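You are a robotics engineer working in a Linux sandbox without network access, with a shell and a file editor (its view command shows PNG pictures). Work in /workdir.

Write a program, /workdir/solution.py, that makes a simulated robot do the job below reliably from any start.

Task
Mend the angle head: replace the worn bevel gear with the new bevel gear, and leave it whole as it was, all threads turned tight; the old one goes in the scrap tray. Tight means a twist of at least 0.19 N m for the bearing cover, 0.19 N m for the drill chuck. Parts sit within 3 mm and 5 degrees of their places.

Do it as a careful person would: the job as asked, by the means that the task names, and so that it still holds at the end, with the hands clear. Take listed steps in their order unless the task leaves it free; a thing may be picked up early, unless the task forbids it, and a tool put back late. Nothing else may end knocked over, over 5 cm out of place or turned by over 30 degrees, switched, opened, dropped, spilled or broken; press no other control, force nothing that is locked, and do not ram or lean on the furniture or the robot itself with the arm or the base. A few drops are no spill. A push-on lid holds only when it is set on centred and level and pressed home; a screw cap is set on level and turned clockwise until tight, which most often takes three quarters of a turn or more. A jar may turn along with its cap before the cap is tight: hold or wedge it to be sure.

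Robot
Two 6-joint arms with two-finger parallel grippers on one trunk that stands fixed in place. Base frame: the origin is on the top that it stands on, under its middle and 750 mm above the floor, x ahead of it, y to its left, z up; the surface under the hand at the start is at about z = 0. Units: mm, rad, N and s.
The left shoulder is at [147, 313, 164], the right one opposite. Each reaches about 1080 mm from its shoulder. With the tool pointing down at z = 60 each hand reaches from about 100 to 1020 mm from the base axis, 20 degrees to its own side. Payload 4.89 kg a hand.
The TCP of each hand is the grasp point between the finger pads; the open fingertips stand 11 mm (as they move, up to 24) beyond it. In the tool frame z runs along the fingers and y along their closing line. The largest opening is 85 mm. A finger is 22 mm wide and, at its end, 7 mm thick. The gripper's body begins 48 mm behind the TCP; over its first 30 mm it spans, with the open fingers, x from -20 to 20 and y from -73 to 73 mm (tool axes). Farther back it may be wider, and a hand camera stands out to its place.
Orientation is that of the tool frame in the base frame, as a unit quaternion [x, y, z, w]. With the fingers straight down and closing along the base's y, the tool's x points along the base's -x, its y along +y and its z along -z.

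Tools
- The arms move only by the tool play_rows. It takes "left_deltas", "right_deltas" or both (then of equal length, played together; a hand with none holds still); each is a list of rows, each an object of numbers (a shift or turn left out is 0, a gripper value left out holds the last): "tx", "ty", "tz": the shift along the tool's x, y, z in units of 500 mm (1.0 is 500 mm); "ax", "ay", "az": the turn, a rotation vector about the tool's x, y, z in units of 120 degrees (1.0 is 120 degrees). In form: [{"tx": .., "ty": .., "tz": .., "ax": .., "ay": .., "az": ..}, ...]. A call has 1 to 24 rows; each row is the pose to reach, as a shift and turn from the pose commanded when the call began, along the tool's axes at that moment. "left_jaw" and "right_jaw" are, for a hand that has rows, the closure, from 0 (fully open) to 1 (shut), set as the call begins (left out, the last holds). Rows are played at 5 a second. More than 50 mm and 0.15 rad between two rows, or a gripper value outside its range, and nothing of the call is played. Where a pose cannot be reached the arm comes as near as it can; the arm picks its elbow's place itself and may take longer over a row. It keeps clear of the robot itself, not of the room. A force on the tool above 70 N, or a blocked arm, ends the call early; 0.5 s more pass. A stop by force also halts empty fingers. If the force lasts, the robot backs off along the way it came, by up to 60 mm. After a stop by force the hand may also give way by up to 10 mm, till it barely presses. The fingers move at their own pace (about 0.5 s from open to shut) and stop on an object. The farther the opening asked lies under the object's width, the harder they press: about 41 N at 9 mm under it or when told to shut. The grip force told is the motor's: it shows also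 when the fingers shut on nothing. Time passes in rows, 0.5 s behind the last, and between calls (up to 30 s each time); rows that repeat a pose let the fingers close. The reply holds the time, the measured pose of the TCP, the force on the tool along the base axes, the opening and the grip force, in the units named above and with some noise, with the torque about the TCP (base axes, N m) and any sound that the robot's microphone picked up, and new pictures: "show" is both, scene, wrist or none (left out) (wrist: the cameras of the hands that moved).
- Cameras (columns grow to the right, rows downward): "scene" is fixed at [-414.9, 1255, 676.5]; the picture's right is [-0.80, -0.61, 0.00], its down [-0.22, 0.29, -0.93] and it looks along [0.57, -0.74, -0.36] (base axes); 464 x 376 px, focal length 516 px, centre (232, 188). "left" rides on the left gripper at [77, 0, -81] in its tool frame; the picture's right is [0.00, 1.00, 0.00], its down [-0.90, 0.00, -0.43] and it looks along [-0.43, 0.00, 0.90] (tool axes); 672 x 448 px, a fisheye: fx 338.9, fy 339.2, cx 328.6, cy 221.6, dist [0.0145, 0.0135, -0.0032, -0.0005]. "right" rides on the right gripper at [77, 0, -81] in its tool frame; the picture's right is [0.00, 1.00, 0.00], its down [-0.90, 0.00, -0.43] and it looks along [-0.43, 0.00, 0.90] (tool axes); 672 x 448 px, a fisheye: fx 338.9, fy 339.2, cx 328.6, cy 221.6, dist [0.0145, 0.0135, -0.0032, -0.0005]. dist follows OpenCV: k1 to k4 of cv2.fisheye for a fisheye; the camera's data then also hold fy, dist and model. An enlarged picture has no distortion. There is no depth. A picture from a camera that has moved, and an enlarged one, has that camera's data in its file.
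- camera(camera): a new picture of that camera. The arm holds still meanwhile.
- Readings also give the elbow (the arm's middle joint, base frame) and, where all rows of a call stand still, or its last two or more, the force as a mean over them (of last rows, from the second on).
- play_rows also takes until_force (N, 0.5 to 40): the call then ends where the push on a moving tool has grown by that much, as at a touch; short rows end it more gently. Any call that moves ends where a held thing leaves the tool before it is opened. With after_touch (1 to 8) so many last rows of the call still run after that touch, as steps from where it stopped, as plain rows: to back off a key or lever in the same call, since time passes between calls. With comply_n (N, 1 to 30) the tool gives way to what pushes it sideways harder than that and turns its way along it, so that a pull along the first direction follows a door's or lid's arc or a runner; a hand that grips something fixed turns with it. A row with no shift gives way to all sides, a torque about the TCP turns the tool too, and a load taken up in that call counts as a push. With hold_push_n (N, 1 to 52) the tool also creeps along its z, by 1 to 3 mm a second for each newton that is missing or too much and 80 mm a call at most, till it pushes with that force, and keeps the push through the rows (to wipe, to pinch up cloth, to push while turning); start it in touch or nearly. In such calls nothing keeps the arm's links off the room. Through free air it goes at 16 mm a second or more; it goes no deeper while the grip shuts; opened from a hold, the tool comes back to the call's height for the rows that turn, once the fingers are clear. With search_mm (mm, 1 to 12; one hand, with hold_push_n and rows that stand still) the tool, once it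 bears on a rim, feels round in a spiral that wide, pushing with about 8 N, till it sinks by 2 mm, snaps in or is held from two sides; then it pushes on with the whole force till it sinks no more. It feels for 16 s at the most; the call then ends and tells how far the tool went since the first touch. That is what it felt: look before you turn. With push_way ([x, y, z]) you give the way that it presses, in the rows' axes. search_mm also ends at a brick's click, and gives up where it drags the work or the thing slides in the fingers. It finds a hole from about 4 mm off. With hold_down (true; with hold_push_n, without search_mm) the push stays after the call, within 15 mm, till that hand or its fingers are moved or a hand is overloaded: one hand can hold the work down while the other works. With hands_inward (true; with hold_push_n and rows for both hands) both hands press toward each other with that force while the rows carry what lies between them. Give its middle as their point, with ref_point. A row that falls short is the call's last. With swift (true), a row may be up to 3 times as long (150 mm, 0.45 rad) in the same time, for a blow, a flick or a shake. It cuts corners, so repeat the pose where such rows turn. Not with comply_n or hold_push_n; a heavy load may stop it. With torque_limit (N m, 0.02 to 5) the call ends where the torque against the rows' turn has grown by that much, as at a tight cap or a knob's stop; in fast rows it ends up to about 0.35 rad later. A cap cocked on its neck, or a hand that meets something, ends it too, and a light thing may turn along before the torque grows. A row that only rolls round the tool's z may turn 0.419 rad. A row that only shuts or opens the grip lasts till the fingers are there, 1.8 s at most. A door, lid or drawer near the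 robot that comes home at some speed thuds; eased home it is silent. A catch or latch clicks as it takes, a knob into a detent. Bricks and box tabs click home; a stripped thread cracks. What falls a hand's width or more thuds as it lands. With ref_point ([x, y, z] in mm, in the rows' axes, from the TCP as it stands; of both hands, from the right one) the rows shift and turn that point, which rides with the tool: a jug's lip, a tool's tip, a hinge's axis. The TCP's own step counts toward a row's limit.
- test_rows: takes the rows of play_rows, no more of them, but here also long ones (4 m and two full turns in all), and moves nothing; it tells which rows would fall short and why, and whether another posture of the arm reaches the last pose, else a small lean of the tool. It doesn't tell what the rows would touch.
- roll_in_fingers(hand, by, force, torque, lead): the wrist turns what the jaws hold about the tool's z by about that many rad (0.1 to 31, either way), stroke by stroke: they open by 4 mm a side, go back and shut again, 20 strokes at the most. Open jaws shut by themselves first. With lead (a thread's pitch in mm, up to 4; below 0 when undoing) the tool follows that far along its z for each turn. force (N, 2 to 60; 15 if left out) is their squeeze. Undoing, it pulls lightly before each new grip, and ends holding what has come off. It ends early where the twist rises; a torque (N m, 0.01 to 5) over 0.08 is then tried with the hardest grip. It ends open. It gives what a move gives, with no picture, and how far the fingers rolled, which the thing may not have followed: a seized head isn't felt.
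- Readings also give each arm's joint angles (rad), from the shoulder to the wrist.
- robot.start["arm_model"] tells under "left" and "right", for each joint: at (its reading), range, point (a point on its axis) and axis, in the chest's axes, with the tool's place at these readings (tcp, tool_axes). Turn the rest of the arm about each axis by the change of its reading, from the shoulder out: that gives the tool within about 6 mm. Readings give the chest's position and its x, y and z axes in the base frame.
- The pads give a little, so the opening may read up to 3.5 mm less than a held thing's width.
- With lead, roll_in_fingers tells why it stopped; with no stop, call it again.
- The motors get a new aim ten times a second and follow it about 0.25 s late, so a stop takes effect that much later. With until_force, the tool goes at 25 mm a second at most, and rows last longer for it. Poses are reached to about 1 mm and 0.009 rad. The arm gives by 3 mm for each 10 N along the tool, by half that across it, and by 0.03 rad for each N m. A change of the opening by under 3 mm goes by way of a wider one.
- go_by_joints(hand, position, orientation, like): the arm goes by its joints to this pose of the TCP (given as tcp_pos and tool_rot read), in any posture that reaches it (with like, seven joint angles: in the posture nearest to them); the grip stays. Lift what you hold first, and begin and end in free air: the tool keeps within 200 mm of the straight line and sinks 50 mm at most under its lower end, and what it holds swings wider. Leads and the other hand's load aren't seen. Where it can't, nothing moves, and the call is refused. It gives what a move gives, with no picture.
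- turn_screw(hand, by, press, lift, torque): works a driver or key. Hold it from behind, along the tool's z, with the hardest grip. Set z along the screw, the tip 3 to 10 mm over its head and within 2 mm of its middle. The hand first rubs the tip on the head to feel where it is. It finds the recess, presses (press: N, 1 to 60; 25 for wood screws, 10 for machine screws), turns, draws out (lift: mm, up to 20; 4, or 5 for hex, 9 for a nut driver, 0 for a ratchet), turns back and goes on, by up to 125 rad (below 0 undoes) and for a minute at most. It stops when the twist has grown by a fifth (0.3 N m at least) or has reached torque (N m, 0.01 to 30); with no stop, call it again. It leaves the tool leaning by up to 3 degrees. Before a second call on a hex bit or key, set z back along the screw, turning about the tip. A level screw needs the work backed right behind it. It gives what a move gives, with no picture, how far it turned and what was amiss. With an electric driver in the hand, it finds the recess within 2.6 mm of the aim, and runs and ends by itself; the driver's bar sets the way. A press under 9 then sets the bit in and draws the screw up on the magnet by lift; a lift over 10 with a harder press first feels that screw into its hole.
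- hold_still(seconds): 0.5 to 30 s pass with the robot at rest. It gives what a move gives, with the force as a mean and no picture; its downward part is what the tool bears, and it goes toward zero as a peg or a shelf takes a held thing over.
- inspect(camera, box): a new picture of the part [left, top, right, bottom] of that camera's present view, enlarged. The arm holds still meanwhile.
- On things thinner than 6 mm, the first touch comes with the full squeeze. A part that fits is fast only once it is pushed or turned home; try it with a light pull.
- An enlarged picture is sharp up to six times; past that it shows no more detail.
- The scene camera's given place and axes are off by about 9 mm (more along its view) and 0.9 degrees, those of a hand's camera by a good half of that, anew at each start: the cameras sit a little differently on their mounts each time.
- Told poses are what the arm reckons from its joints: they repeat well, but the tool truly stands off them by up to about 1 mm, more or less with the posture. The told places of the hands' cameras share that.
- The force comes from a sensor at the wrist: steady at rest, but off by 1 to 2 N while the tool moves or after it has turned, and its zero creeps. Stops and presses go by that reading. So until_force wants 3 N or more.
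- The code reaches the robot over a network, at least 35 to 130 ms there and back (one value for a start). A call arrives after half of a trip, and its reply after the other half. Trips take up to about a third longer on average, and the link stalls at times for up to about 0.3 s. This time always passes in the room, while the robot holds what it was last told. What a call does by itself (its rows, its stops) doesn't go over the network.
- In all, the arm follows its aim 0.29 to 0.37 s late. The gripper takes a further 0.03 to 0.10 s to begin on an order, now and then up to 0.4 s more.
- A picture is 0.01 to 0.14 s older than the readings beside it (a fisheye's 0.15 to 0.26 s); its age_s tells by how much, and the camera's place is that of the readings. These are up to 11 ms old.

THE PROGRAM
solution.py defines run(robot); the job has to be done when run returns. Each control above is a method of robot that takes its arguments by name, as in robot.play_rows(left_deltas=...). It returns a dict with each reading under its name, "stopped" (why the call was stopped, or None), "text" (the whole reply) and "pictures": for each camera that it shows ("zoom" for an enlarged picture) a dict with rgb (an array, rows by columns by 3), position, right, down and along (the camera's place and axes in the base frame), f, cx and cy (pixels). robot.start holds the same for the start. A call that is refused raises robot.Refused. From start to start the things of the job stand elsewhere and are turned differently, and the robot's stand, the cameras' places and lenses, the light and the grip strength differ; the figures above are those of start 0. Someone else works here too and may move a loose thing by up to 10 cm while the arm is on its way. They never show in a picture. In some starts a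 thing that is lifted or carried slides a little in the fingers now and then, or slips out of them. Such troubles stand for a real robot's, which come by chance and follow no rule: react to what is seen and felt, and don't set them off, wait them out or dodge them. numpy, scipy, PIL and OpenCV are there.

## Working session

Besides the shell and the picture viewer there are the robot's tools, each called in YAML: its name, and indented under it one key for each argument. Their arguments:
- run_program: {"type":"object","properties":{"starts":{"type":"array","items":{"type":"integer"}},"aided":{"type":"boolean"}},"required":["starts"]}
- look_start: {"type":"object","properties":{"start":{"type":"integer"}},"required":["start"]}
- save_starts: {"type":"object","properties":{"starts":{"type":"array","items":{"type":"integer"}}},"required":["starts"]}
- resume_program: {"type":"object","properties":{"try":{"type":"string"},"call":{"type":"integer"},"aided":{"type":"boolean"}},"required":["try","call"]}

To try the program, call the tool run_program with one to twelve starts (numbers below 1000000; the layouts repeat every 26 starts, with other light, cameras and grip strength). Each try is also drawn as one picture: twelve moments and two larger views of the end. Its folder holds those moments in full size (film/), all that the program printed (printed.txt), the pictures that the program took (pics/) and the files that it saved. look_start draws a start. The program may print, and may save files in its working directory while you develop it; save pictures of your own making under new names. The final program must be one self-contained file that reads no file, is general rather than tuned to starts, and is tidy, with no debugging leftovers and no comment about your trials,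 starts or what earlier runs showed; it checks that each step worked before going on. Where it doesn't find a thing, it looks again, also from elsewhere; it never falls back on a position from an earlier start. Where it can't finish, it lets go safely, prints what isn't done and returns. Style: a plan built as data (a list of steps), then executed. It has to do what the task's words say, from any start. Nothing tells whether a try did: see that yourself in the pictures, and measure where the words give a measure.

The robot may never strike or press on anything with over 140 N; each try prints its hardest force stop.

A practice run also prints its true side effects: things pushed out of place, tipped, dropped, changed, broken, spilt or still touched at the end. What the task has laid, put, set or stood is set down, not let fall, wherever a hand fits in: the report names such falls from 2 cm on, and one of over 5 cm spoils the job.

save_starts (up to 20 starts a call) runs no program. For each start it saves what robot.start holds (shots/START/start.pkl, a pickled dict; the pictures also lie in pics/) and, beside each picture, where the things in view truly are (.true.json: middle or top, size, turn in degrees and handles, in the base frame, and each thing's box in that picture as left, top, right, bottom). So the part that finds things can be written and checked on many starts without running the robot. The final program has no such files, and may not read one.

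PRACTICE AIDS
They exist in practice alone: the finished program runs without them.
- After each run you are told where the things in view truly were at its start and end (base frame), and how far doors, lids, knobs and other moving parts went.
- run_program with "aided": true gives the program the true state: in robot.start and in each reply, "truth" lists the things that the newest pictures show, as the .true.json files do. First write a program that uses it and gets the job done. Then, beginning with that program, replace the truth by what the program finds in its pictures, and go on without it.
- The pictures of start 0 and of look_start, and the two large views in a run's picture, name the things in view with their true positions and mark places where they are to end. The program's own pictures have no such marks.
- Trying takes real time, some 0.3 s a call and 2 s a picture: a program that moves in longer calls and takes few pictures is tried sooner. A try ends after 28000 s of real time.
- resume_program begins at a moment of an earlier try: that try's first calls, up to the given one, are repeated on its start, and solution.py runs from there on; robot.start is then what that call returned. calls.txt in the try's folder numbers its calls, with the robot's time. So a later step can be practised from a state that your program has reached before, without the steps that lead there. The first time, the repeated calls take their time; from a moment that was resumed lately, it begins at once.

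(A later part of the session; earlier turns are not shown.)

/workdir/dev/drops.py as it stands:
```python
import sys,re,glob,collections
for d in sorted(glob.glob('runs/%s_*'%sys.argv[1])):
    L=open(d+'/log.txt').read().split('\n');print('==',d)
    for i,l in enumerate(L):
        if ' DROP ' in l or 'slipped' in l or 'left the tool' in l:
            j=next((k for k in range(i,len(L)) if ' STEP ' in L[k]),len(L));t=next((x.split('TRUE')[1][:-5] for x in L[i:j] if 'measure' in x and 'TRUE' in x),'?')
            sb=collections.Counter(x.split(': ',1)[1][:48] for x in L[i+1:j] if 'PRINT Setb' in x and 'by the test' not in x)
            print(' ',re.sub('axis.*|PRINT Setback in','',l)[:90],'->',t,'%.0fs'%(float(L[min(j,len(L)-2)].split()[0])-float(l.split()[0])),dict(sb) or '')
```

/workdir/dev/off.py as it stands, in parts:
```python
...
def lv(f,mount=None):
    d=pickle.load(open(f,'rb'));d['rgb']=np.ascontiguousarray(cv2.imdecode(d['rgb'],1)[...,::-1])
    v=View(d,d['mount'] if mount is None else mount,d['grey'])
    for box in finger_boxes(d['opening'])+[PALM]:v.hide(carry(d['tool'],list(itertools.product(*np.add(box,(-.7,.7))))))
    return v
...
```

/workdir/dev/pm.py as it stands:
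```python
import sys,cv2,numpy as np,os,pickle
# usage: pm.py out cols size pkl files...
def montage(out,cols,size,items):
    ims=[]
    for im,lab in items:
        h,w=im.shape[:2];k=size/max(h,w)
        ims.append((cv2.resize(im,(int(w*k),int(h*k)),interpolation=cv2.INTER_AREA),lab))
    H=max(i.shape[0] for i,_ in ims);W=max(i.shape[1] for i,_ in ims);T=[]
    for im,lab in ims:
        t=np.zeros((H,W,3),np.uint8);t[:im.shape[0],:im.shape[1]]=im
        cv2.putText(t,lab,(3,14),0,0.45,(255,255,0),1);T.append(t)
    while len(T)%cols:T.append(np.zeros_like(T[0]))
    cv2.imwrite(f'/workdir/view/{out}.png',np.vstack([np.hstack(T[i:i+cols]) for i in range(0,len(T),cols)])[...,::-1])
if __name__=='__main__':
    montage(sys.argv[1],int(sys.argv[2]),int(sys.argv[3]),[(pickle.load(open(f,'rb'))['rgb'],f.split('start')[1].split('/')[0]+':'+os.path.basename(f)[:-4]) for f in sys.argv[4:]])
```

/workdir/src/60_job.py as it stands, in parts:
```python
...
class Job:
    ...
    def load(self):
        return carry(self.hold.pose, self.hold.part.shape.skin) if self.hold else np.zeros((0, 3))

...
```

run_program:
  starts: [322,323,324,325,328,329,330,331,332,333]
  aided: true

```text
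start 322: the program ran to its end; ended at 803 s after 535 calls; force stops 0; side effects: none; picture: runs/021_start322/film.png
truly, at the start (base frame, mm): new bevel gear middle [192.0, 204.0, 12.0], turned -12.0 degrees; bearing cover middle [222.0, 360.0, 66.0], turned -90.0 degrees; drill chuck middle [222.0, 360.0, 116.0], turned -90.0 degrees; head scrap top [222.0, -30.0, 4.0], turned -92.0 degrees; leaflet middle [507.0, 429.0, 133.0], turned -82.0 degrees; scrap tray middle [222.0, -30.0, 14.0], turned -92.0 degrees
truly, at the end (base frame, mm): new bevel gear middle [222.0, 360.0, 58.0], turned 4.0 degrees; bearing cover middle [222.0, 360.0, 66.0], turned -128.0 degrees; drill chuck middle [222.0, 360.0, 116.0], turned 125.0 degrees; worn bevel gear middle [221.0, -45.0, 16.0], turned -92.0 degrees; head scrap top [222.0, -30.0, 4.0], turned -92.0 degrees; scrap tray middle [222.0, -30.0, 14.0], turned -92.0 degrees; leaflet middle [507.0, 429.0, 133.0], turned -82.0 degrees
Done: the new gear is in, the head is closed tight and the worn gear i

start 323: the program ran to its end; ended at 847 s after 584 calls; force stops 0; side effects: none; picture: runs/021_start323/film.png
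truly, at the start (base frame, mm): new bevel gear middle [360.0, 312.0, 12.0], turned -177.0 degrees; bearing cover middle [222.0, 460.0, 66.0], turned -90.0 degrees; drill chuck middle [222.0, 460.0, 116.0], turned -90.0 degrees; head scrap top [166.0, 102.0, 4.0], turned -90.0 degrees; leaflet middle [509.0, 428.0, 133.0], turned -93.0 degrees
truly, at the end (base frame, mm): new bevel gear middle [222.0, 460.0, 58.0], turned -102.0 degrees; bearing cover middle [222.0, 460.0, 66.0], turned -30.0 degrees; drill chuck middle [222.0, 460.0, 116.0], turned -42.0 degrees; worn bevel gear middle [166.0, 82.0, 16.0], turned -75.0 degrees; head scrap top [166.0, 102.0, 4.0], turned -90.0 degrees; scrap tray middle [166.0, 102.0, 14.0], turned -90.0 degrees; leaflet middle [509.0, 428.0, 133.0], turned -93.0 degrees
Done: the new gear is in, the head is closed tight and the worn gear i

start 324: the program ran to its end; ended at 917 s after 621 calls; force stops 0; side effects: none; picture: runs/021_start324/film.png
truly, at the start (base frame, mm): new bevel gear middle [261.0, 250.0, 12.0], turned 3.0 degrees; bearing cover middle [222.0, 460.0, 66.0], turned -90.0 degrees; drill chuck middle [222.0, 460.0, 116.0], turned -90.0 degrees; head scrap top [100.0, 202.0, 4.0], turned 21.0 degrees; leaflet middle [480.0, 494.0, 133.0], turned -80.0 degrees
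truly, at the end (base frame, mm): new bevel gear middle [222.0, 460.0, 58.0], turned 23.0 degrees; bearing cover middle [222.0, 460.0, 66.0], turned -93.0 degrees; drill chuck middle [222.0, 460.0, 116.0], turned 161.0 degrees; worn bevel gear middle [89.0, 192.0, 16.0], turned -63.0 degrees; head scrap top [99.0, 201.0, 4.0], turned 21.0 degrees; scrap tray middle [99.0, 201.0, 14.0], turned 21.0 degrees
Done: the new gear is in, the head is closed tight and the worn gear i

start 325: the program ran to its end; ended at 812 s after 542 calls; force stops 0; side effects: none; picture: runs/021_start325/film.png
truly, at the start (base frame, mm): new bevel gear middle [197.0, 89.0, 12.0], turned 121.0 degrees; bearing cover middle [222.0, 360.0, 66.0], turned -90.0 degrees; drill chuck middle [222.0, 360.0, 116.0], turned -90.0 degrees; head scrap top [130.0, 244.0, 4.0], turned -89.0 degrees; leaflet middle [546.0, 372.0, 133.0], turned -98.0 degrees; scrap tray middle [130.0, 244.0, 14.0], turned -89.0 degrees
truly, at the end (base frame, mm): new bevel gear middle [222.0, 360.0, 58.0], turned 140.0 degrees; bearing cover middle [222.0, 360.0, 66.0], turned 16.0 degrees; drill chuck middle [222.0, 360.0, 116.0], turned 124.0 degrees; worn bevel gear middle [89.0, 274.0, 16.0], turned -91.0 degrees; head scrap top [105.0, 243.0, 4.0], turned -102.0 degrees; leaflet middle [546.0, 372.0, 133.0], turned -98.0 degrees; scrap tray middle [105.0, 243.0, 14.0], turned -102.0 degrees
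Done: the new gear is in, the head is closed tight and the worn gear i

start 328: the program ran to its end; ended at 757 s after 510 calls; force stops 0; side effects: none; picture: runs/021_start328/film.png
truly, at the start (base frame, mm): new bevel gear middle [288.0, 339.0, 12.0], turned 74.0 degrees; bearing cover middle [222.0, 460.0, 66.0], turned -90.0 degrees; drill chuck middle [222.0, 460.0, 116.0], turned -90.0 degrees; head scrap top [242.0, 195.0, 4.0], turned -58.0 degrees; leaflet middle [511.0, 515.0, 133.0], turned -76.0 degrees
truly, at the end (base frame, mm): new bevel gear middle [222.0, 460.0, 58.0], turned -137.0 degrees; bearing cover middle [222.0, 460.0, 66.0], turned -25.0 degrees; drill chuck middle [222.0, 460.0, 116.0], turned -53.0 degrees; worn bevel gear middle [232.0, 200.0, 16.0], turned -16.0 degrees; head scrap top [242.0, 195.0, 4.0], turned -58.0 degrees; scrap tray middle [242.0, 195.0, 14.0], turned -58.0 degrees
Done: the new gear is in, the head is closed tight and the worn gear i

start 329: the program ran to its end; ended at 414 s after 279 calls; force stops 0; side effects: none; picture: runs/021_start329/film.png
truly, at the start (base frame, mm): new bevel gear middle [194.0, 355.0, 12.0], turned -1.0 degrees; bearing cover middle [222.0, 460.0, 66.0], turned -90.0 degrees; drill chuck middle [222.0, 460.0, 116.0], turned -90.0 degrees; head scrap top [199.0, 159.0, 4.0], turned -49.0 degrees; leaflet middle [506.0, 360.0, 133.0], turned -109.0 degrees
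truly, at the end (base frame, mm): new bevel gear middle [194.0, 355.0, 12.0], turned -1.0 degrees; ball bearing middle [283.0, 248.0, 6.0], turned -111.0 degrees; bearing cover middle [242.0, 371.0, 21.0], turned -107.0 degrees; drill chuck middle [268.0, 335.0, 28.0], turned -101.0 degrees; worn bevel gear middle [254.0, 415.0, 22.0], turned -91.0 degrees; head scrap top [199.0, 159.0, 4.0], turned -49.0 degrees; scrap tray middle [199.0, 159.0, 14.0], turned -49.0 degrees; leaflet middle [506.0, 360.0, 133.0], turned -109.0 degrees
Not done: have the worn bevel gear in the scrap tray; put the new beve

start 330: the program ran to its end; ended at 376 s after 247 calls; force stops 0; side effects: none; picture: runs/021_start330/film.png
truly, at the start (base frame, mm): new bevel gear middle [184.0, 284.0, 12.0], turned 171.0 degrees; bearing cover middle [222.0, 460.0, 66.0], turned -90.0 degrees; drill chuck middle [222.0, 460.0, 116.0], turned -90.0 degrees; head scrap top [245.0, 164.0, 4.0], turned -149.0 degrees; leaflet middle [540.0, 424.0, 133.0], turned -102.0 degrees; scrap tray middle [245.0, 164.0, 14.0], turned -149.0 degrees
truly, at the end (base frame, mm): new bevel gear middle [310.0, 333.0, 13.0], turned -108.0 degrees; ball bearing middle [167.0, 242.0, 6.0], turned -99.0 degrees; bearing cover middle [336.0, 302.0, 21.0], turned -75.0 degrees; drill chuck middle [256.0, 327.0, 28.0], turned -96.0 degrees; worn bevel gear middle [232.0, 152.0, 16.0], turned -105.0 degrees; head scrap top [245.0, 164.0, 4.0], turned -149.0 degrees; scrap tray middle [245.0, 164.0, 14.0], turned -149.0 degrees
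Not done: put the new bevel gear on the spindle; put the ball bearing

start 331: the program ran to its end; ended at 763 s after 514 calls; force stops 0; side effects: none; picture: runs/021_start331/film.png
truly, at the start (base frame, mm): new bevel gear middle [268.0, 207.0, 12.0], turned -140.0 degrees; bearing cover middle [222.0, 360.0, 66.0], turned -90.0 degrees; drill chuck middle [222.0, 360.0, 116.0], turned -90.0 degrees; head scrap top [154.0, 112.0, 4.0], turned -73.0 degrees; leaflet middle [478.0, 467.0, 133.0], turned -74.0 degrees; scrap tray middle [154.0, 112.0, 14.0], turned -73.0 degrees
truly, at the end (base frame, mm): new bevel gear middle [222.0, 360.0, 58.0], turned 23.0 degrees; bearing cover middle [222.0, 360.0, 66.0], turned 148.0 degrees; drill chuck middle [222.0, 360.0, 116.0], turned -131.0 degrees; worn bevel gear middle [146.0, 122.0, 16.0], turned -105.0 degrees; head scrap top [154.0, 112.0, 4.0], turned -73.0 degrees; scrap tray middle [154.0, 112.0, 14.0], turned -73.0 degrees; leaflet middle [478.0, 467.0, 133.0], turned -74.0 degrees
Done: the new gear is in, the head is closed tight and the worn gear i

start 332: the program ran to its end; ended at 433 s after 292 calls; force stops 0; side effects: none; picture: runs/021_start332/film.png
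truly, at the start (base frame, mm): new bevel gear middle [213.0, 41.0, 12.0], turned 115.0 degrees; bearing cover middle [222.0, 360.0, 66.0], turned -90.0 degrees; drill chuck middle [222.0, 360.0, 116.0], turned -90.0 degrees; head scrap top [204.0, 192.0, 4.0], turned 89.0 degrees; leaflet middle [503.0, 385.0, 133.0], turned -101.0 degrees; scrap tray middle [204.0, 192.0, 14.0], turned 89.0 degrees
truly, at the end (base frame, mm): new bevel gear middle [222.0, 360.0, 58.0], turned 127.0 degrees; ball bearing middle [211.0, 239.0, 19.0], turned -146.0 degrees; bearing cover middle [306.0, 84.0, 21.0], turned -28.0 degrees; drill chuck middle [312.0, 225.0, 28.0], turned 7.0 degrees; worn bevel gear middle [200.0, 173.0, 16.0], turned -120.0 degrees; head scrap top [204.0, 192.0, 4.0], turned 89.0 degrees; scrap tray middle [204.0, 192.0, 14.0], turned 89.0 degrees; leaflet middle [503.0, 385.0, 133.0], turned -101.0 degrees
Not done: put the ball bearing on the spindle; put the bearing cover o

start 333: the program ran to its end; ended at 691 s after 460 calls; force stops 0; side effects: none; picture: runs/021_start333/film.png
truly, at the start (base frame, mm): new bevel gear middle [213.0, 152.0, 12.0], turned 26.0 degrees; bearing cover middle [222.0, 410.0, 66.0], turned -90.0 degrees; drill chuck middle [222.0, 410.0, 116.0], turned -90.0 degrees; head scrap top [112.0, 171.0, 4.0], turned 87.0 degrees; leaflet middle [512.0, 412.0, 133.0], turned -109.0 degrees
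truly, at the end (base frame, mm): new bevel gear middle [222.0, 410.0, 58.0], turned -75.0 degrees; bearing cover middle [222.0, 410.0, 66.0], turned -26.0 degrees; drill chuck middle [222.0, 410.0, 116.0], turned 7.0 degrees; worn bevel gear middle [108.0, 145.0, 16.0], turned -75.0 degrees; head scrap top [109.0, 170.0, 4.0], turned 88.0 degrees; scrap tray middle [109.0, 170.0, 14.0], turned 88.0 degrees; leaflet middle [512.0, 412.0, 133.0], turned -109.0 degrees
Done: the new gear is in, the head is closed tight and the worn gear i
```

```bash
cd /workdir; python3 dev/drops.py 021 | cut -c1-250 | sed 's/bevel //g; s/\.0//g'; cat > dev/last.py <<'EOF'
import sys; sys.path.insert(0,'/workdir/dev')
from off import *
it=[]
for s in sys.argv[2:]:
    d='runs/%s_start%s'%(sys.argv[1],s)
    o=sorted(glob.glob(d+'/o*.jpg'));it+=[(cv2.imread(o[-1])[...,::-1],str(s))]
    vs=[f for f in sorted(glob.glob(d+'/v*.pkl'))[-9:] if 'dist' in pickle.load(open(f,'rb'))]
    it+=[(lv(vs[-1]).lens['rgb'][:400,150:600],'')]
montage('a',6,310,it)
EOF
python3 dev/last.py 021 329 330 332
```

```text
== runs/021_start322
  158.2 c95 DROP drill chuck from [231.8 338.  115.7]  ->  [288, 275, 19] ln90 39s 
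  351.7 c219 DROP worn gear from [188.8 272.7  23.9]  ->  [191, 262, 12] ln0 36s 
  435.2 c285 DROP ball bearing from [185.2 320.3  83.7]  ->  [185, 320, 16] ln0 29s 
  485.1 c325 DROP bearing cover from [194.8 304.2  86.6]  ->  [182, 231, 25] ln107 63s 
  651 c436 DROP drill chuck from [243.8 310.7  94.7]  ->  [244, 269, 19] ln90 63s 
== runs/021_start323
  262.5 c161 DROP bearing cover from [214.9 312.2  58.2]  ->  [194, 267, 25] ln107 36s 
  321.5 c205 DROP ball bearing from [233.2 344.1  69.2]  ->  [195, 334, 6] ln180 6s 
  420.6 c281 DROP ball bearing from [219.9 350.3  57. ]  ->  [221, 352, 6] ln180 32s 
  473.8 c324 DROP bearing cover from [307.3 187.1  24.6]  ->  [300, 200, 21] ln0 31s 
  684 c472 DROP drill chuck from [228.  435.6 115.7]  ->  [161, 234, 19] ln90 63s 
== runs/021_start324
  148 c94 DROP drill chuck from [256.9 341.6  45.2]  ->  [242, 307, 19] ln90 36s 
  283.8 c175 DROP bearing cover from [233.2 356.7  70.9]  ->  [218, 327, 24] ln106 59s 
  393.5 c259 DROP worn gear from [174.2 293.2  29.4]  ->  [172, 288, 18] ln36 39s 
  450.2 c302 DROP new gear from [225.2 442.  115.5]  ->  [244, 375, 15] ln125 110s 
  611.2 c405 DROP bearing cover from [234.  415.2 106. ]  ->  [260, 287, 25] ln107 118s {'the fingers met something on their way to the be': 1}
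== runs/021_start325
  244.6 c149 DROP bearing cover from [301.1 261.6  60.3]  ->  [304, 165, 21] ln0 6s 
  268 c170 DROP ball bearing from [203.9 282.3  45.5]  ->  [204, 274, 9] ln10 6s 
  294.2 c192 DROP worn gear from [162.4 272.   45.1]  ->  [101, 272, 16] ln0 7s 
  318.1 c215 DROP new gear from [211.2 242.8  52.2]  ->  [211, 215, 12] ln0 72s 
  415.9 c276 DROP ball bearing from [216.2 129.7  20.2]  ->  [219, 122, 6] ln0 29s 
  555.6 c377 DROP drill chuck from [229.3 330.3 115.9]  ->  [170, 189, 19] ln90 174s 
== runs/021_start328
  305.8 c199 DROP worn gear from [268.5 262.8  45. ]  ->  [294, 280, 12] ln180 39s 
  360.6 c242 DROP new gear from [231.8 440.3 116.1]  ->  [313, 378, 15] ln125 120s 
  501.7 c326 DROP ball bearing from [175.2 289.2  65.6]  ->  [182, 294, 6] ln0 29s 
  550.6 c367 DROP bearing cover from [169.7 150.5  44.6]  ->  [159, 162, 21] ln0 28s 
== runs/021_start329
  153.9 c94 DROP drill chuck from [267.6 335.1  44.7]  ->  [268, 335, 28] ln0 6s 
  262.9 c157 DROP bearing cover from [244.3 381.8  66. ]  ->  [246, 376, 21] ln0 7s 
  286.8 c178 DROP ball bearing from [244.6 382.7  58.4]  ->  [244, 382, 47] ln0 66s {"the hand can't get a useful hold of the ball bea": 1}
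  376.7 c248 DROP worn gear from [252.2 410.3  80.2]  ->  [254, 415, 22] ln0 36s {"the hand can't get a useful hold of the worn bev": 5}
== runs/021_start330
  256 c153 DROP bearing cover from [313.4 375.5  68.8]  ->  [332, 307, 21] ln0 6s 
  280.7 c174 DROP ball bearing from [167.8 249.4  39.6]  ->  [167, 242, 6] ln0 6s 
  341.2 c220 DROP new gear from [240.2 430.1 108.6]  ->  [310, 333, 13] ln173 34s {"the hand can't get a useful hold of the new beve": 5}
== runs/021_start331
  139 c90 DROP drill chuck from [172.7 297.2  56.4]  ->  [179, 243, 28] ln0 6s 
  238.6 c150 DROP bearing cover from [225.1 347.7 116.3]  ->  [224, 257, 24] ln107 63s 
  322.9 c213 DROP ball bearing from [251.2 162.   55.9]  ->  [251, 162, 6] ln0 6s 
  378.2 c258 DROP new gear from [224.8 348.9 115.7]  ->  [263, 201, 15] ln125 83s 
  483.2 c320  'put the ball bearing on the spindle': stopped in row 9 (right hand): the held ->  [236, 259, 6] ln0 31s 
  668.3 c453 DROP drill chuck from [222.2 360.2 120.2]  ->  [222, 360, 120] ln0 6s 
== runs/021_start332
  362 c239 DROP ball bearing from [206.4 248.1  44.2]  ->  [211, 239, 19] ln90 70s {"the hand can't get a useful hold of the ball bea": 5}
== runs/021_start333
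  274.1 c173 DROP ball bearing from [229.6 387.3 115.3]  ->  [178, 203, 6] ln0 5s 
  332.2 c220 DROP new gear from [220.6 376.4 109.2]  ->  [233, 301, 12] ln0 70s {'the new gear is no longer where it was': 1}
  558.2 c370 DROP drill chuck from [254.8 291.1  44.4]  ->  [269, 297, 28] ln0 32s 
```

View /workdir/view/a.png

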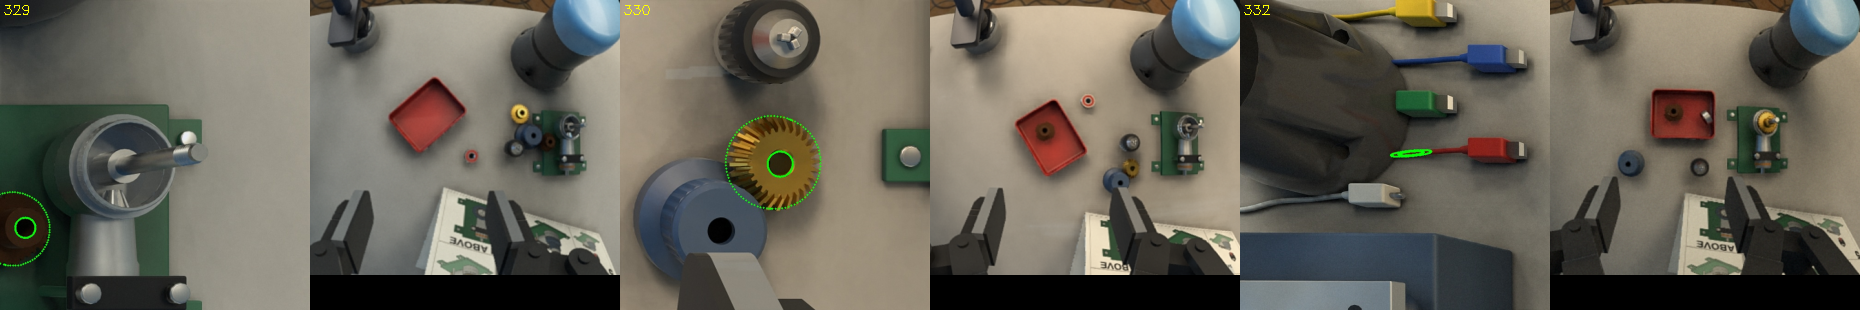

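```bash
cd /workdir; ls; ls dev src; wc -l src/*; ls runs 2>/dev/null | tail -30
```

```text
dev
pics
runs
shots
solution.py
src
start0
view
dev:
build.sh
c1.py
drops.py
e1.py
e2.py
e3.py
e4.py
e5.py
e6.py
ed.py
fake.py
harness.py
last.py
lib0.py
mont.py
off.py
pm.py
pr.sh
rect.py
survey.py
t1.py
t2.py
t3.py
t4.py
tchart.py
thold.py
tlay.py
tloc.py
tsight.py
util.py
x_drop.py
x_few.py
x_lay.py
x_short.py

src:
10_geom.py
15_robot.py
20_shape.py
30_vision.py
40_bench.py
50_arm.py
55_turn.py
60_job.py
70_plan.py
   75 src/10_geom.py
  103 src/15_robot.py
  123 src/20_shape.py
  254 src/30_vision.py
  292 src/40_bench.py
  146 src/50_arm.py
   82 src/55_turn.py
  464 src/60_job.py
   50 src/70_plan.py
 1589 total
019_start277
019_start289
019_start291
019_start293
019_start295
019_start299
019_start302
019_start305
020_start310
020_start311
020_start312
020_start313
020_start314
020_start315
020_start316
020_start317
020_start318
020_start319
020_start320
020_start321
021_start322
021_start323
021_start324
021_start325
021_start328
021_start329
021_start330
021_start331
021_start332
021_start333
```

```bash
cd /workdir; cat src/10_geom.py src/15_robot.py src/20_shape.py
```

```text
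"""Mend the angle head: swap the worn bevel gear for the new one and close the head again.

The left arm is folded out of the way and the right arm does the work. Its hand camera finds
the parts by colour and measures them by fitting their outlines. The job is the list PLAN at
the end of this file; every step checks its own result and is tried again after a setback.
"""
import functools
import itertools
import math
from dataclasses import dataclass

import cv2
import numpy as np
from scipy import ndimage
from scipy.spatial.transform import Rotation


class Setback(Exception):
    """A step went wrong in a way that a fresh look and another go may mend."""


# ---------------------------------------------------------------------------- poses (4 x 4, mm)

def frame(axes=np.eye(3), origin=(0, 0, 0)):
    pose = np.eye(4)
    pose[:3, :3], pose[:3, 3] = axes, origin
    return pose


def shift(x=0.0, y=0.0, z=0.0):
    return frame(origin=(x, y, z))


def turn(x=0.0, y=0.0, z=0.0):
    return frame(cv2.Rodrigues(np.array([x, y, z], float))[0])


def nudge(six):
    return shift(*six[:3]) @ turn(*six[3:])


def inverse(pose):
    return frame(pose[:3, :3].T, -pose[:3, 3] @ pose[:3, :3])


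def carry(pose, points):
    return np.asarray(points, float) @ pose[:3, :3].T + pose[:3, 3]


def about(point, motion):
    """The motion, made round a point instead of round the origin."""
    return shift(*point) @ motion @ shift(*-np.asarray(point, float))


def rotvec(pose):
    return Rotation.from_matrix(pose[:3, :3]).as_rotvec()


def lean(pose):
    """Angle between the pose's z and straight up."""
    return math.acos(np.clip(pose[2, 2], -1, 1))


def gap(a, b):
    return float(np.linalg.norm(np.subtract(a, b)))


def unit(vectors):
    return vectors / (np.linalg.norm(vectors, axis=-1, keepdims=True) + 1e-12)


def wrap(angle):
    return (angle + math.pi) % math.tau - math.pi


# ---------------------------------------------------------------------------- the right arm's build

UPPER_ARM, FOREARM, SIDESTEP, WRIST_LINK, HAND_LENGTH = 425, 392, 133, 100, 242
SHOULDER, LEFT_BASE = np.array([60.0, -420.0, 164.0]), np.array([60.0, 420.0])
FULL_STRETCH, EASY_STRETCH, FULL_ROLL = 814, 802, 2.95
PAD = 11                         # half the width of a finger
PALM = ((-20, 20), (-63, 63), (-90, -48))
GRIPPER_BODY = ((-38, 38), (-40, 40), (-200, -75))
CAMERA_BODY = ((38, 98), (-23, 23), (-120, -72))


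def stance(point, heading, tilt):
    """The hand pointing down with its camera toward the heading, then leant to that side."""
    return shift(*point) @ turn(z=heading) @ turn(x=math.pi) @ turn(y=-tilt)


def fingertip(opening):
    """How far the fingertips stand beyond the TCP."""
    return float(np.interp(opening, [0, 21, 30, 42, 56, 70, 85], [24, 23.8, 23.3, 22, 19.6, 16, 11]))


def finger_boxes(opening):
    """Ranges along the tool's x, y and z of boxes that hold the fingers."""
    tip, half = fingertip(opening), opening / 2
    one = [((-PAD, PAD), (half, half + 8), (tip - 38, tip)),
           ((-PAD, PAD), (half + 7, half + 14), (tip - 45, tip - 16)),
           ((-19, 19), (half + 3, half + 31), (tip - 75, tip - 42))]
    return one + [(x, (-y[1], -y[0]), z) for x, y, z in one]


@functools.lru_cache
def hand_skin(opening):
    """Points all over the fingers, the gripper's body and the camera, in the tool's frame."""
    boxes = finger_boxes(opening) + [PALM, GRIPPER_BODY, CAMERA_BODY]
    points = []
    for box in boxes:
        spacing = 9 if box[2][1] > -60 else 16
        axes = [np.linspace(a, b, 1 + math.ceil((b - a) / spacing)) for a, b in box]
        grid = np.array(list(itertools.product(*axes)))
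        points.append(grid[(grid[..., None] == np.array(box)).any((1, 2))])
    return np.vstack(points)


class Posture:
    """Where the arm's joints are for given TCP points and finger directions (any number)."""

    def __init__(self, point, along):
        self.knuckle = point - HAND_LENGTH * along
        x, y, _ = (self.knuckle - SHOULDER).T
        swing = np.arctan2(y, x) - np.arcsin(np.minimum(SIDESTEP / np.hypot(x, y), 1))
        self.side = np.stack([-np.sin(swing), np.cos(swing), 0 * swing], -1)
        self.link = unit(np.cross(self.side, along))
        self.across = np.cross(along, self.link)
        self.wrist = self.knuckle + WRIST_LINK * self.link - SIDESTEP * self.side
        self.stretch = np.linalg.norm(self.wrist - SHOULDER, axis=-1)

    @classmethod
    def of(cls, poses):
        posture = cls(poses[..., :3, 3], poses[..., :3, 2])
        posture.roll = np.arctan2(np.sum(poses[..., :3, 0] * posture.across, -1),
                                  np.sum(poses[..., :3, 0] * posture.link, -1))
        posture.possible = ((posture.stretch < FULL_STRETCH) & (posture.stretch > 250)
                            & (np.abs(posture.roll) < FULL_ROLL)
                            & (np.abs(np.sum(poses[..., :3, 2] * posture.side, -1)) < 0.8))
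        return posture

    def skin(self):
        """Points on the undersides of the wrist, the forearm and the elbow."""
        line, stretch = unit(self.wrist - SHOULDER), self.stretch[:, None]
        ahead = (stretch ** 2 + UPPER_ARM ** 2 - FOREARM ** 2) / (2 * stretch)
        elbow = (SHOULDER + ahead * line
                 + np.sqrt(np.maximum(UPPER_ARM ** 2 - ahead ** 2, 0)) * np.cross(line, self.side))
        balls = [self.knuckle, self.knuckle + WRIST_LINK * self.link, self.wrist + 65 * self.side,
                 elbow + 150 * self.side] + list(np.linspace(self.wrist, elbow, 6))
        ball = 58 * unit(np.array(list(itertools.product((-1, 0, 1), (-1, 0, 1), (-1, 0)))))
        return (np.stack(balls, 1)[:, :, None] + ball).reshape(len(elbow), -1, 3)


def eased(pose):
    """The pose, leant about its TCP just so far that the arm reaches it with ease."""
    for _ in range(45):
        posture = Posture.of(pose)
        if posture.stretch < EASY_STRETCH:
            break
        pose = about(pose[:3, 3], turn(*-0.02 * posture.side)) @ pose
    return pose


def between(start, end, stride, swing=0.125):
    """Poses from start (left out) to end, in a straight line and within the last joint's range."""
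    first, last = Posture.of(start).roll, Posture.of(end).roll
    count = max(1, math.ceil(gap(start[:3, 3], end[:3, 3]) / stride), int(abs(last - first) / swing))
    while True:
        poses = np.linspace(start, end, count + 1)
        along, roll = unit(poses[:, :3, 2]), np.linspace(first, last, count + 1)[:, None]
        posture = Posture(poses[:, :3, 3], along)
        camera_side = np.cos(roll) * posture.link + np.sin(roll) * posture.across
        poses[:, :3, :3] = np.stack([camera_side, np.cross(along, camera_side), along], -1)
        if np.linalg.norm(np.diff(poses[:, :3, :3], axis=0), axis=(1, 2)).max() < swing * math.sqrt(2):
            return poses[1:]
        count += 1


# ---------------------------------------------------------------------------- the parts

class Shape:
    """A solid of revolution. Each (radius, height, coloured) ends one band of its surface."""

    def __init__(self, colour, profile):
        self.colour = colour
        self.r, self.z, coloured = np.array(profile, float).T
        self.z = self.z + 1e-3 * np.arange(len(self.z))
        self.coloured = coloured[1:] > 0
        self.radius, self.height = self.r.max(), self.z.max()
        self.middle = np.array([0, 0, self.height / 2])
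        self.skin = self.rings(self.r, self.z, 16)[0]
        knots = np.arange(0, len(self.r) - 0.9, 0.25), np.arange(len(self.r))
        self.fine_skin = self.rings(np.interp(*knots, self.r), np.interp(*knots, self.z), 48)[0]
        self.bands = np.array([self.skin[i:i + 32] for i in range(0, len(self.skin) - 16, 16)])

    @staticmethod
    def rings(radii, heights, count):
        """Points and tangents of circles round the axis."""
        angle = np.tile(np.arange(count) * math.tau / count, len(radii))
        r, z = np.repeat(radii, count), np.repeat(heights, count)
        return (np.c_[r * np.cos(angle), r * np.sin(angle), z],
                np.c_[-np.sin(angle), np.cos(angle), 0 * z])

    def cast(self, eye, rays):
        """For unit rays from the eye: whether each meets a coloured band first, and how far off."""
        slope = np.diff(self.r) / np.diff(self.z)
        at_eye = self.r[:-1] + slope * (eye[2] - self.z[:-1])
        dz = rays[:, 2:]
        a = 1 - dz ** 2 * (1 + slope ** 2)
        b = rays[:, :2] @ eye[:2, None] - at_eye * slope * dz
        square = b * b - a * (eye[:2] @ eye[:2] - at_eye ** 2)
        reach = np.full(a.shape, np.inf)
        for sign in (-1, 1):
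            t = (-b + sign * np.sqrt(np.abs(square))) / (a + 1e-12)
            z = eye[2] + t * dz
            hit = (square >= 0) & ((z - self.z[:-1]) * (z - self.z[1:]) <= 0)
            reach = np.minimum(reach, np.where(hit, t, np.inf))
        nearest = reach.min(1)
        return self.coloured[reach.argmin(1)] & np.isfinite(nearest), nearest

    def outline(self, eye):
        """Points that bound the coloured area as the eye sees it, and their outward directions."""
        points, tangents = self.rings(self.r, self.z, 90)
        dr, dz = np.diff(self.r), np.diff(self.z)
        band = np.repeat(np.arange(len(dz)), np.abs(dz).astype(int))
        share = (np.arange(len(band)) * 0.618) % 1
        r, z = self.r[band] + share * dr[band], self.z[band] + share * dz[band]
        cosine = (r + (eye[2] - z) * dr[band] / dz[band]) / (np.hypot(*eye[:2]) + 1e-9)
        for side in (-1, 1):
            angle = math.atan2(eye[1], eye[0]) + side * np.arccos(np.clip(cosine, -1, 1))
            c, s = np.cos(angle), np.sin(angle)
            points = np.r_[points, np.c_[r * c, r * s, z]]
            tangents = np.r_[tangents, np.c_[dr[band] * c, dr[band] * s, dz[band]]]
        sight = points - eye
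        across = unit(np.cross(sight, tangents))
        (one, near_one), (other, near_other) = (
            self.cast(eye, unit(sight + side * across)) for side in (0.06, -0.06))
        in_front = np.minimum(near_one, near_other) > np.linalg.norm(sight, axis=1) - 3
        keep = (one != other) & in_front
        return points[keep], (across * np.where(one, -1, 1)[:, None])[keep]


@dataclass(frozen=True)
class Grip:
    """A way to hold a part across its axis."""
    width: float
    height: float                # where on the axis the pads bear
    bite: float                  # how far the fingertips reach past that point
    floor: float = -math.inf     # the fingers must stay above this height of the part

    @property
    def slants(self):
        return range(-105, 106, 5) if self.floor > 0 else range(-175, 181, 5)

    def hand(self, slant):
        """The hand's pose in the part's frame, with the fingers so many degrees off the axis."""
        slant = math.radians(slant)
        aside = float(np.clip(15 * slant, -5, 5)) if self.floor > 0 else 0.0
        corner = self.bite * math.cos(slant) + (PAD - abs(aside)) * abs(math.sin(slant))
        return (shift(z=max(self.height, self.floor + corner)) @ stance((0, 0, 0), 0, slant)
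                @ shift(-aside, 0, self.bite - fingertip(self.width)))


@dataclass(frozen=True, eq=False)
class Part:
    name: str
    shape: Shape
    grips: tuple                 # the first is the one for work on the spindle
    seat: float                  # height of its foot in the closed head
    rests: tuple                 # the leans at which it can lie
    rights: float                # let go at a lean under this, it settles on its foot
    pitch: float = 0.0
    thread: float = 0.0          # how far it rises till it is off its thread


GEAR_PROFILE = [(5.5, 0, 1), (12.5, 0, 1), (20.4, 7, 1), (20.7, 10, 1), (10.75, 10.5, 1),
                (10.75, 23, 1), (5.5, 23, 1), (5.5, 0, 0)]
CHUCK_PROFILE = [(0, 0, 0), (16, 0, 0), (16, 12.7, 0), (17.9, 13.3, 1), (18.8, 17.2, 1),
                 (18.8, 32.7, 1), (17.9, 35.5, 1), (15.9, 42.2, 1), (12.5, 42.2, 1),
                 (8.2, 50.2, 0), (4.5, 50.2, 0), (4, 54.7, 0), (0, 54.7, 0)]
COVER_PROFILE = [(0, 0, 1), (27.7, 0, 1), (27.85, 13, 1), (19.7, 19.9, 1), (19.85, 39.5, 1),
                 (18.15, 41.5, 1), (5.5, 41.5, 1), (5.5, 1, 0), (0, 1, 0)]
BEARING_PROFILE = [(0, 0, 0), (7.8, 0, 0), (12.4, 0, 1), (15, 0, 0), (15, 12, 0), (12.4, 12.3, 0),
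                   (7.8, 12.3, 1), (0, 12, 0)]
GEAR_GRIPS = (Grip(21.5, 16, 4, floor=12.3), Grip(41, 8.5, 6))

CHUCK = Part("drill chuck", Shape("black", CHUCK_PROFILE), (Grip(37, 25, 11), Grip(37, 25, 4)),
             seat=89, rests=(0, math.pi / 2), rights=0.2, pitch=1.0, thread=4.0)
COVER = Part("bearing cover", Shape("blue", COVER_PROFILE),
             (Grip(40, 28, 8, floor=21), Grip(55.5, 7, 10)),
             seat=45, rests=(0, 1.86, math.pi), rights=0.6, pitch=1.5, thread=4.4)
BEARING = Part("ball bearing", Shape("red", BEARING_PROFILE),
               (Grip(30, 5, 4, floor=1.8), Grip(30, 9, 2.5, floor=7.2)),
               seat=69, rests=(0, math.pi / 2), rights=0.9)
WORN_GEAR = Part("worn bevel gear", Shape("rust", GEAR_PROFILE), GEAR_GRIPS,
                 seat=46, rests=(0, 2.19, math.pi), rights=1.25)
NEW_GEAR = Part("new bevel gear", Shape("brass", GEAR_PROFILE), GEAR_GRIPS,
                seat=46, rests=(0, 2.19, math.pi), rights=1.25)
SPINDLE_TOP = 100
```

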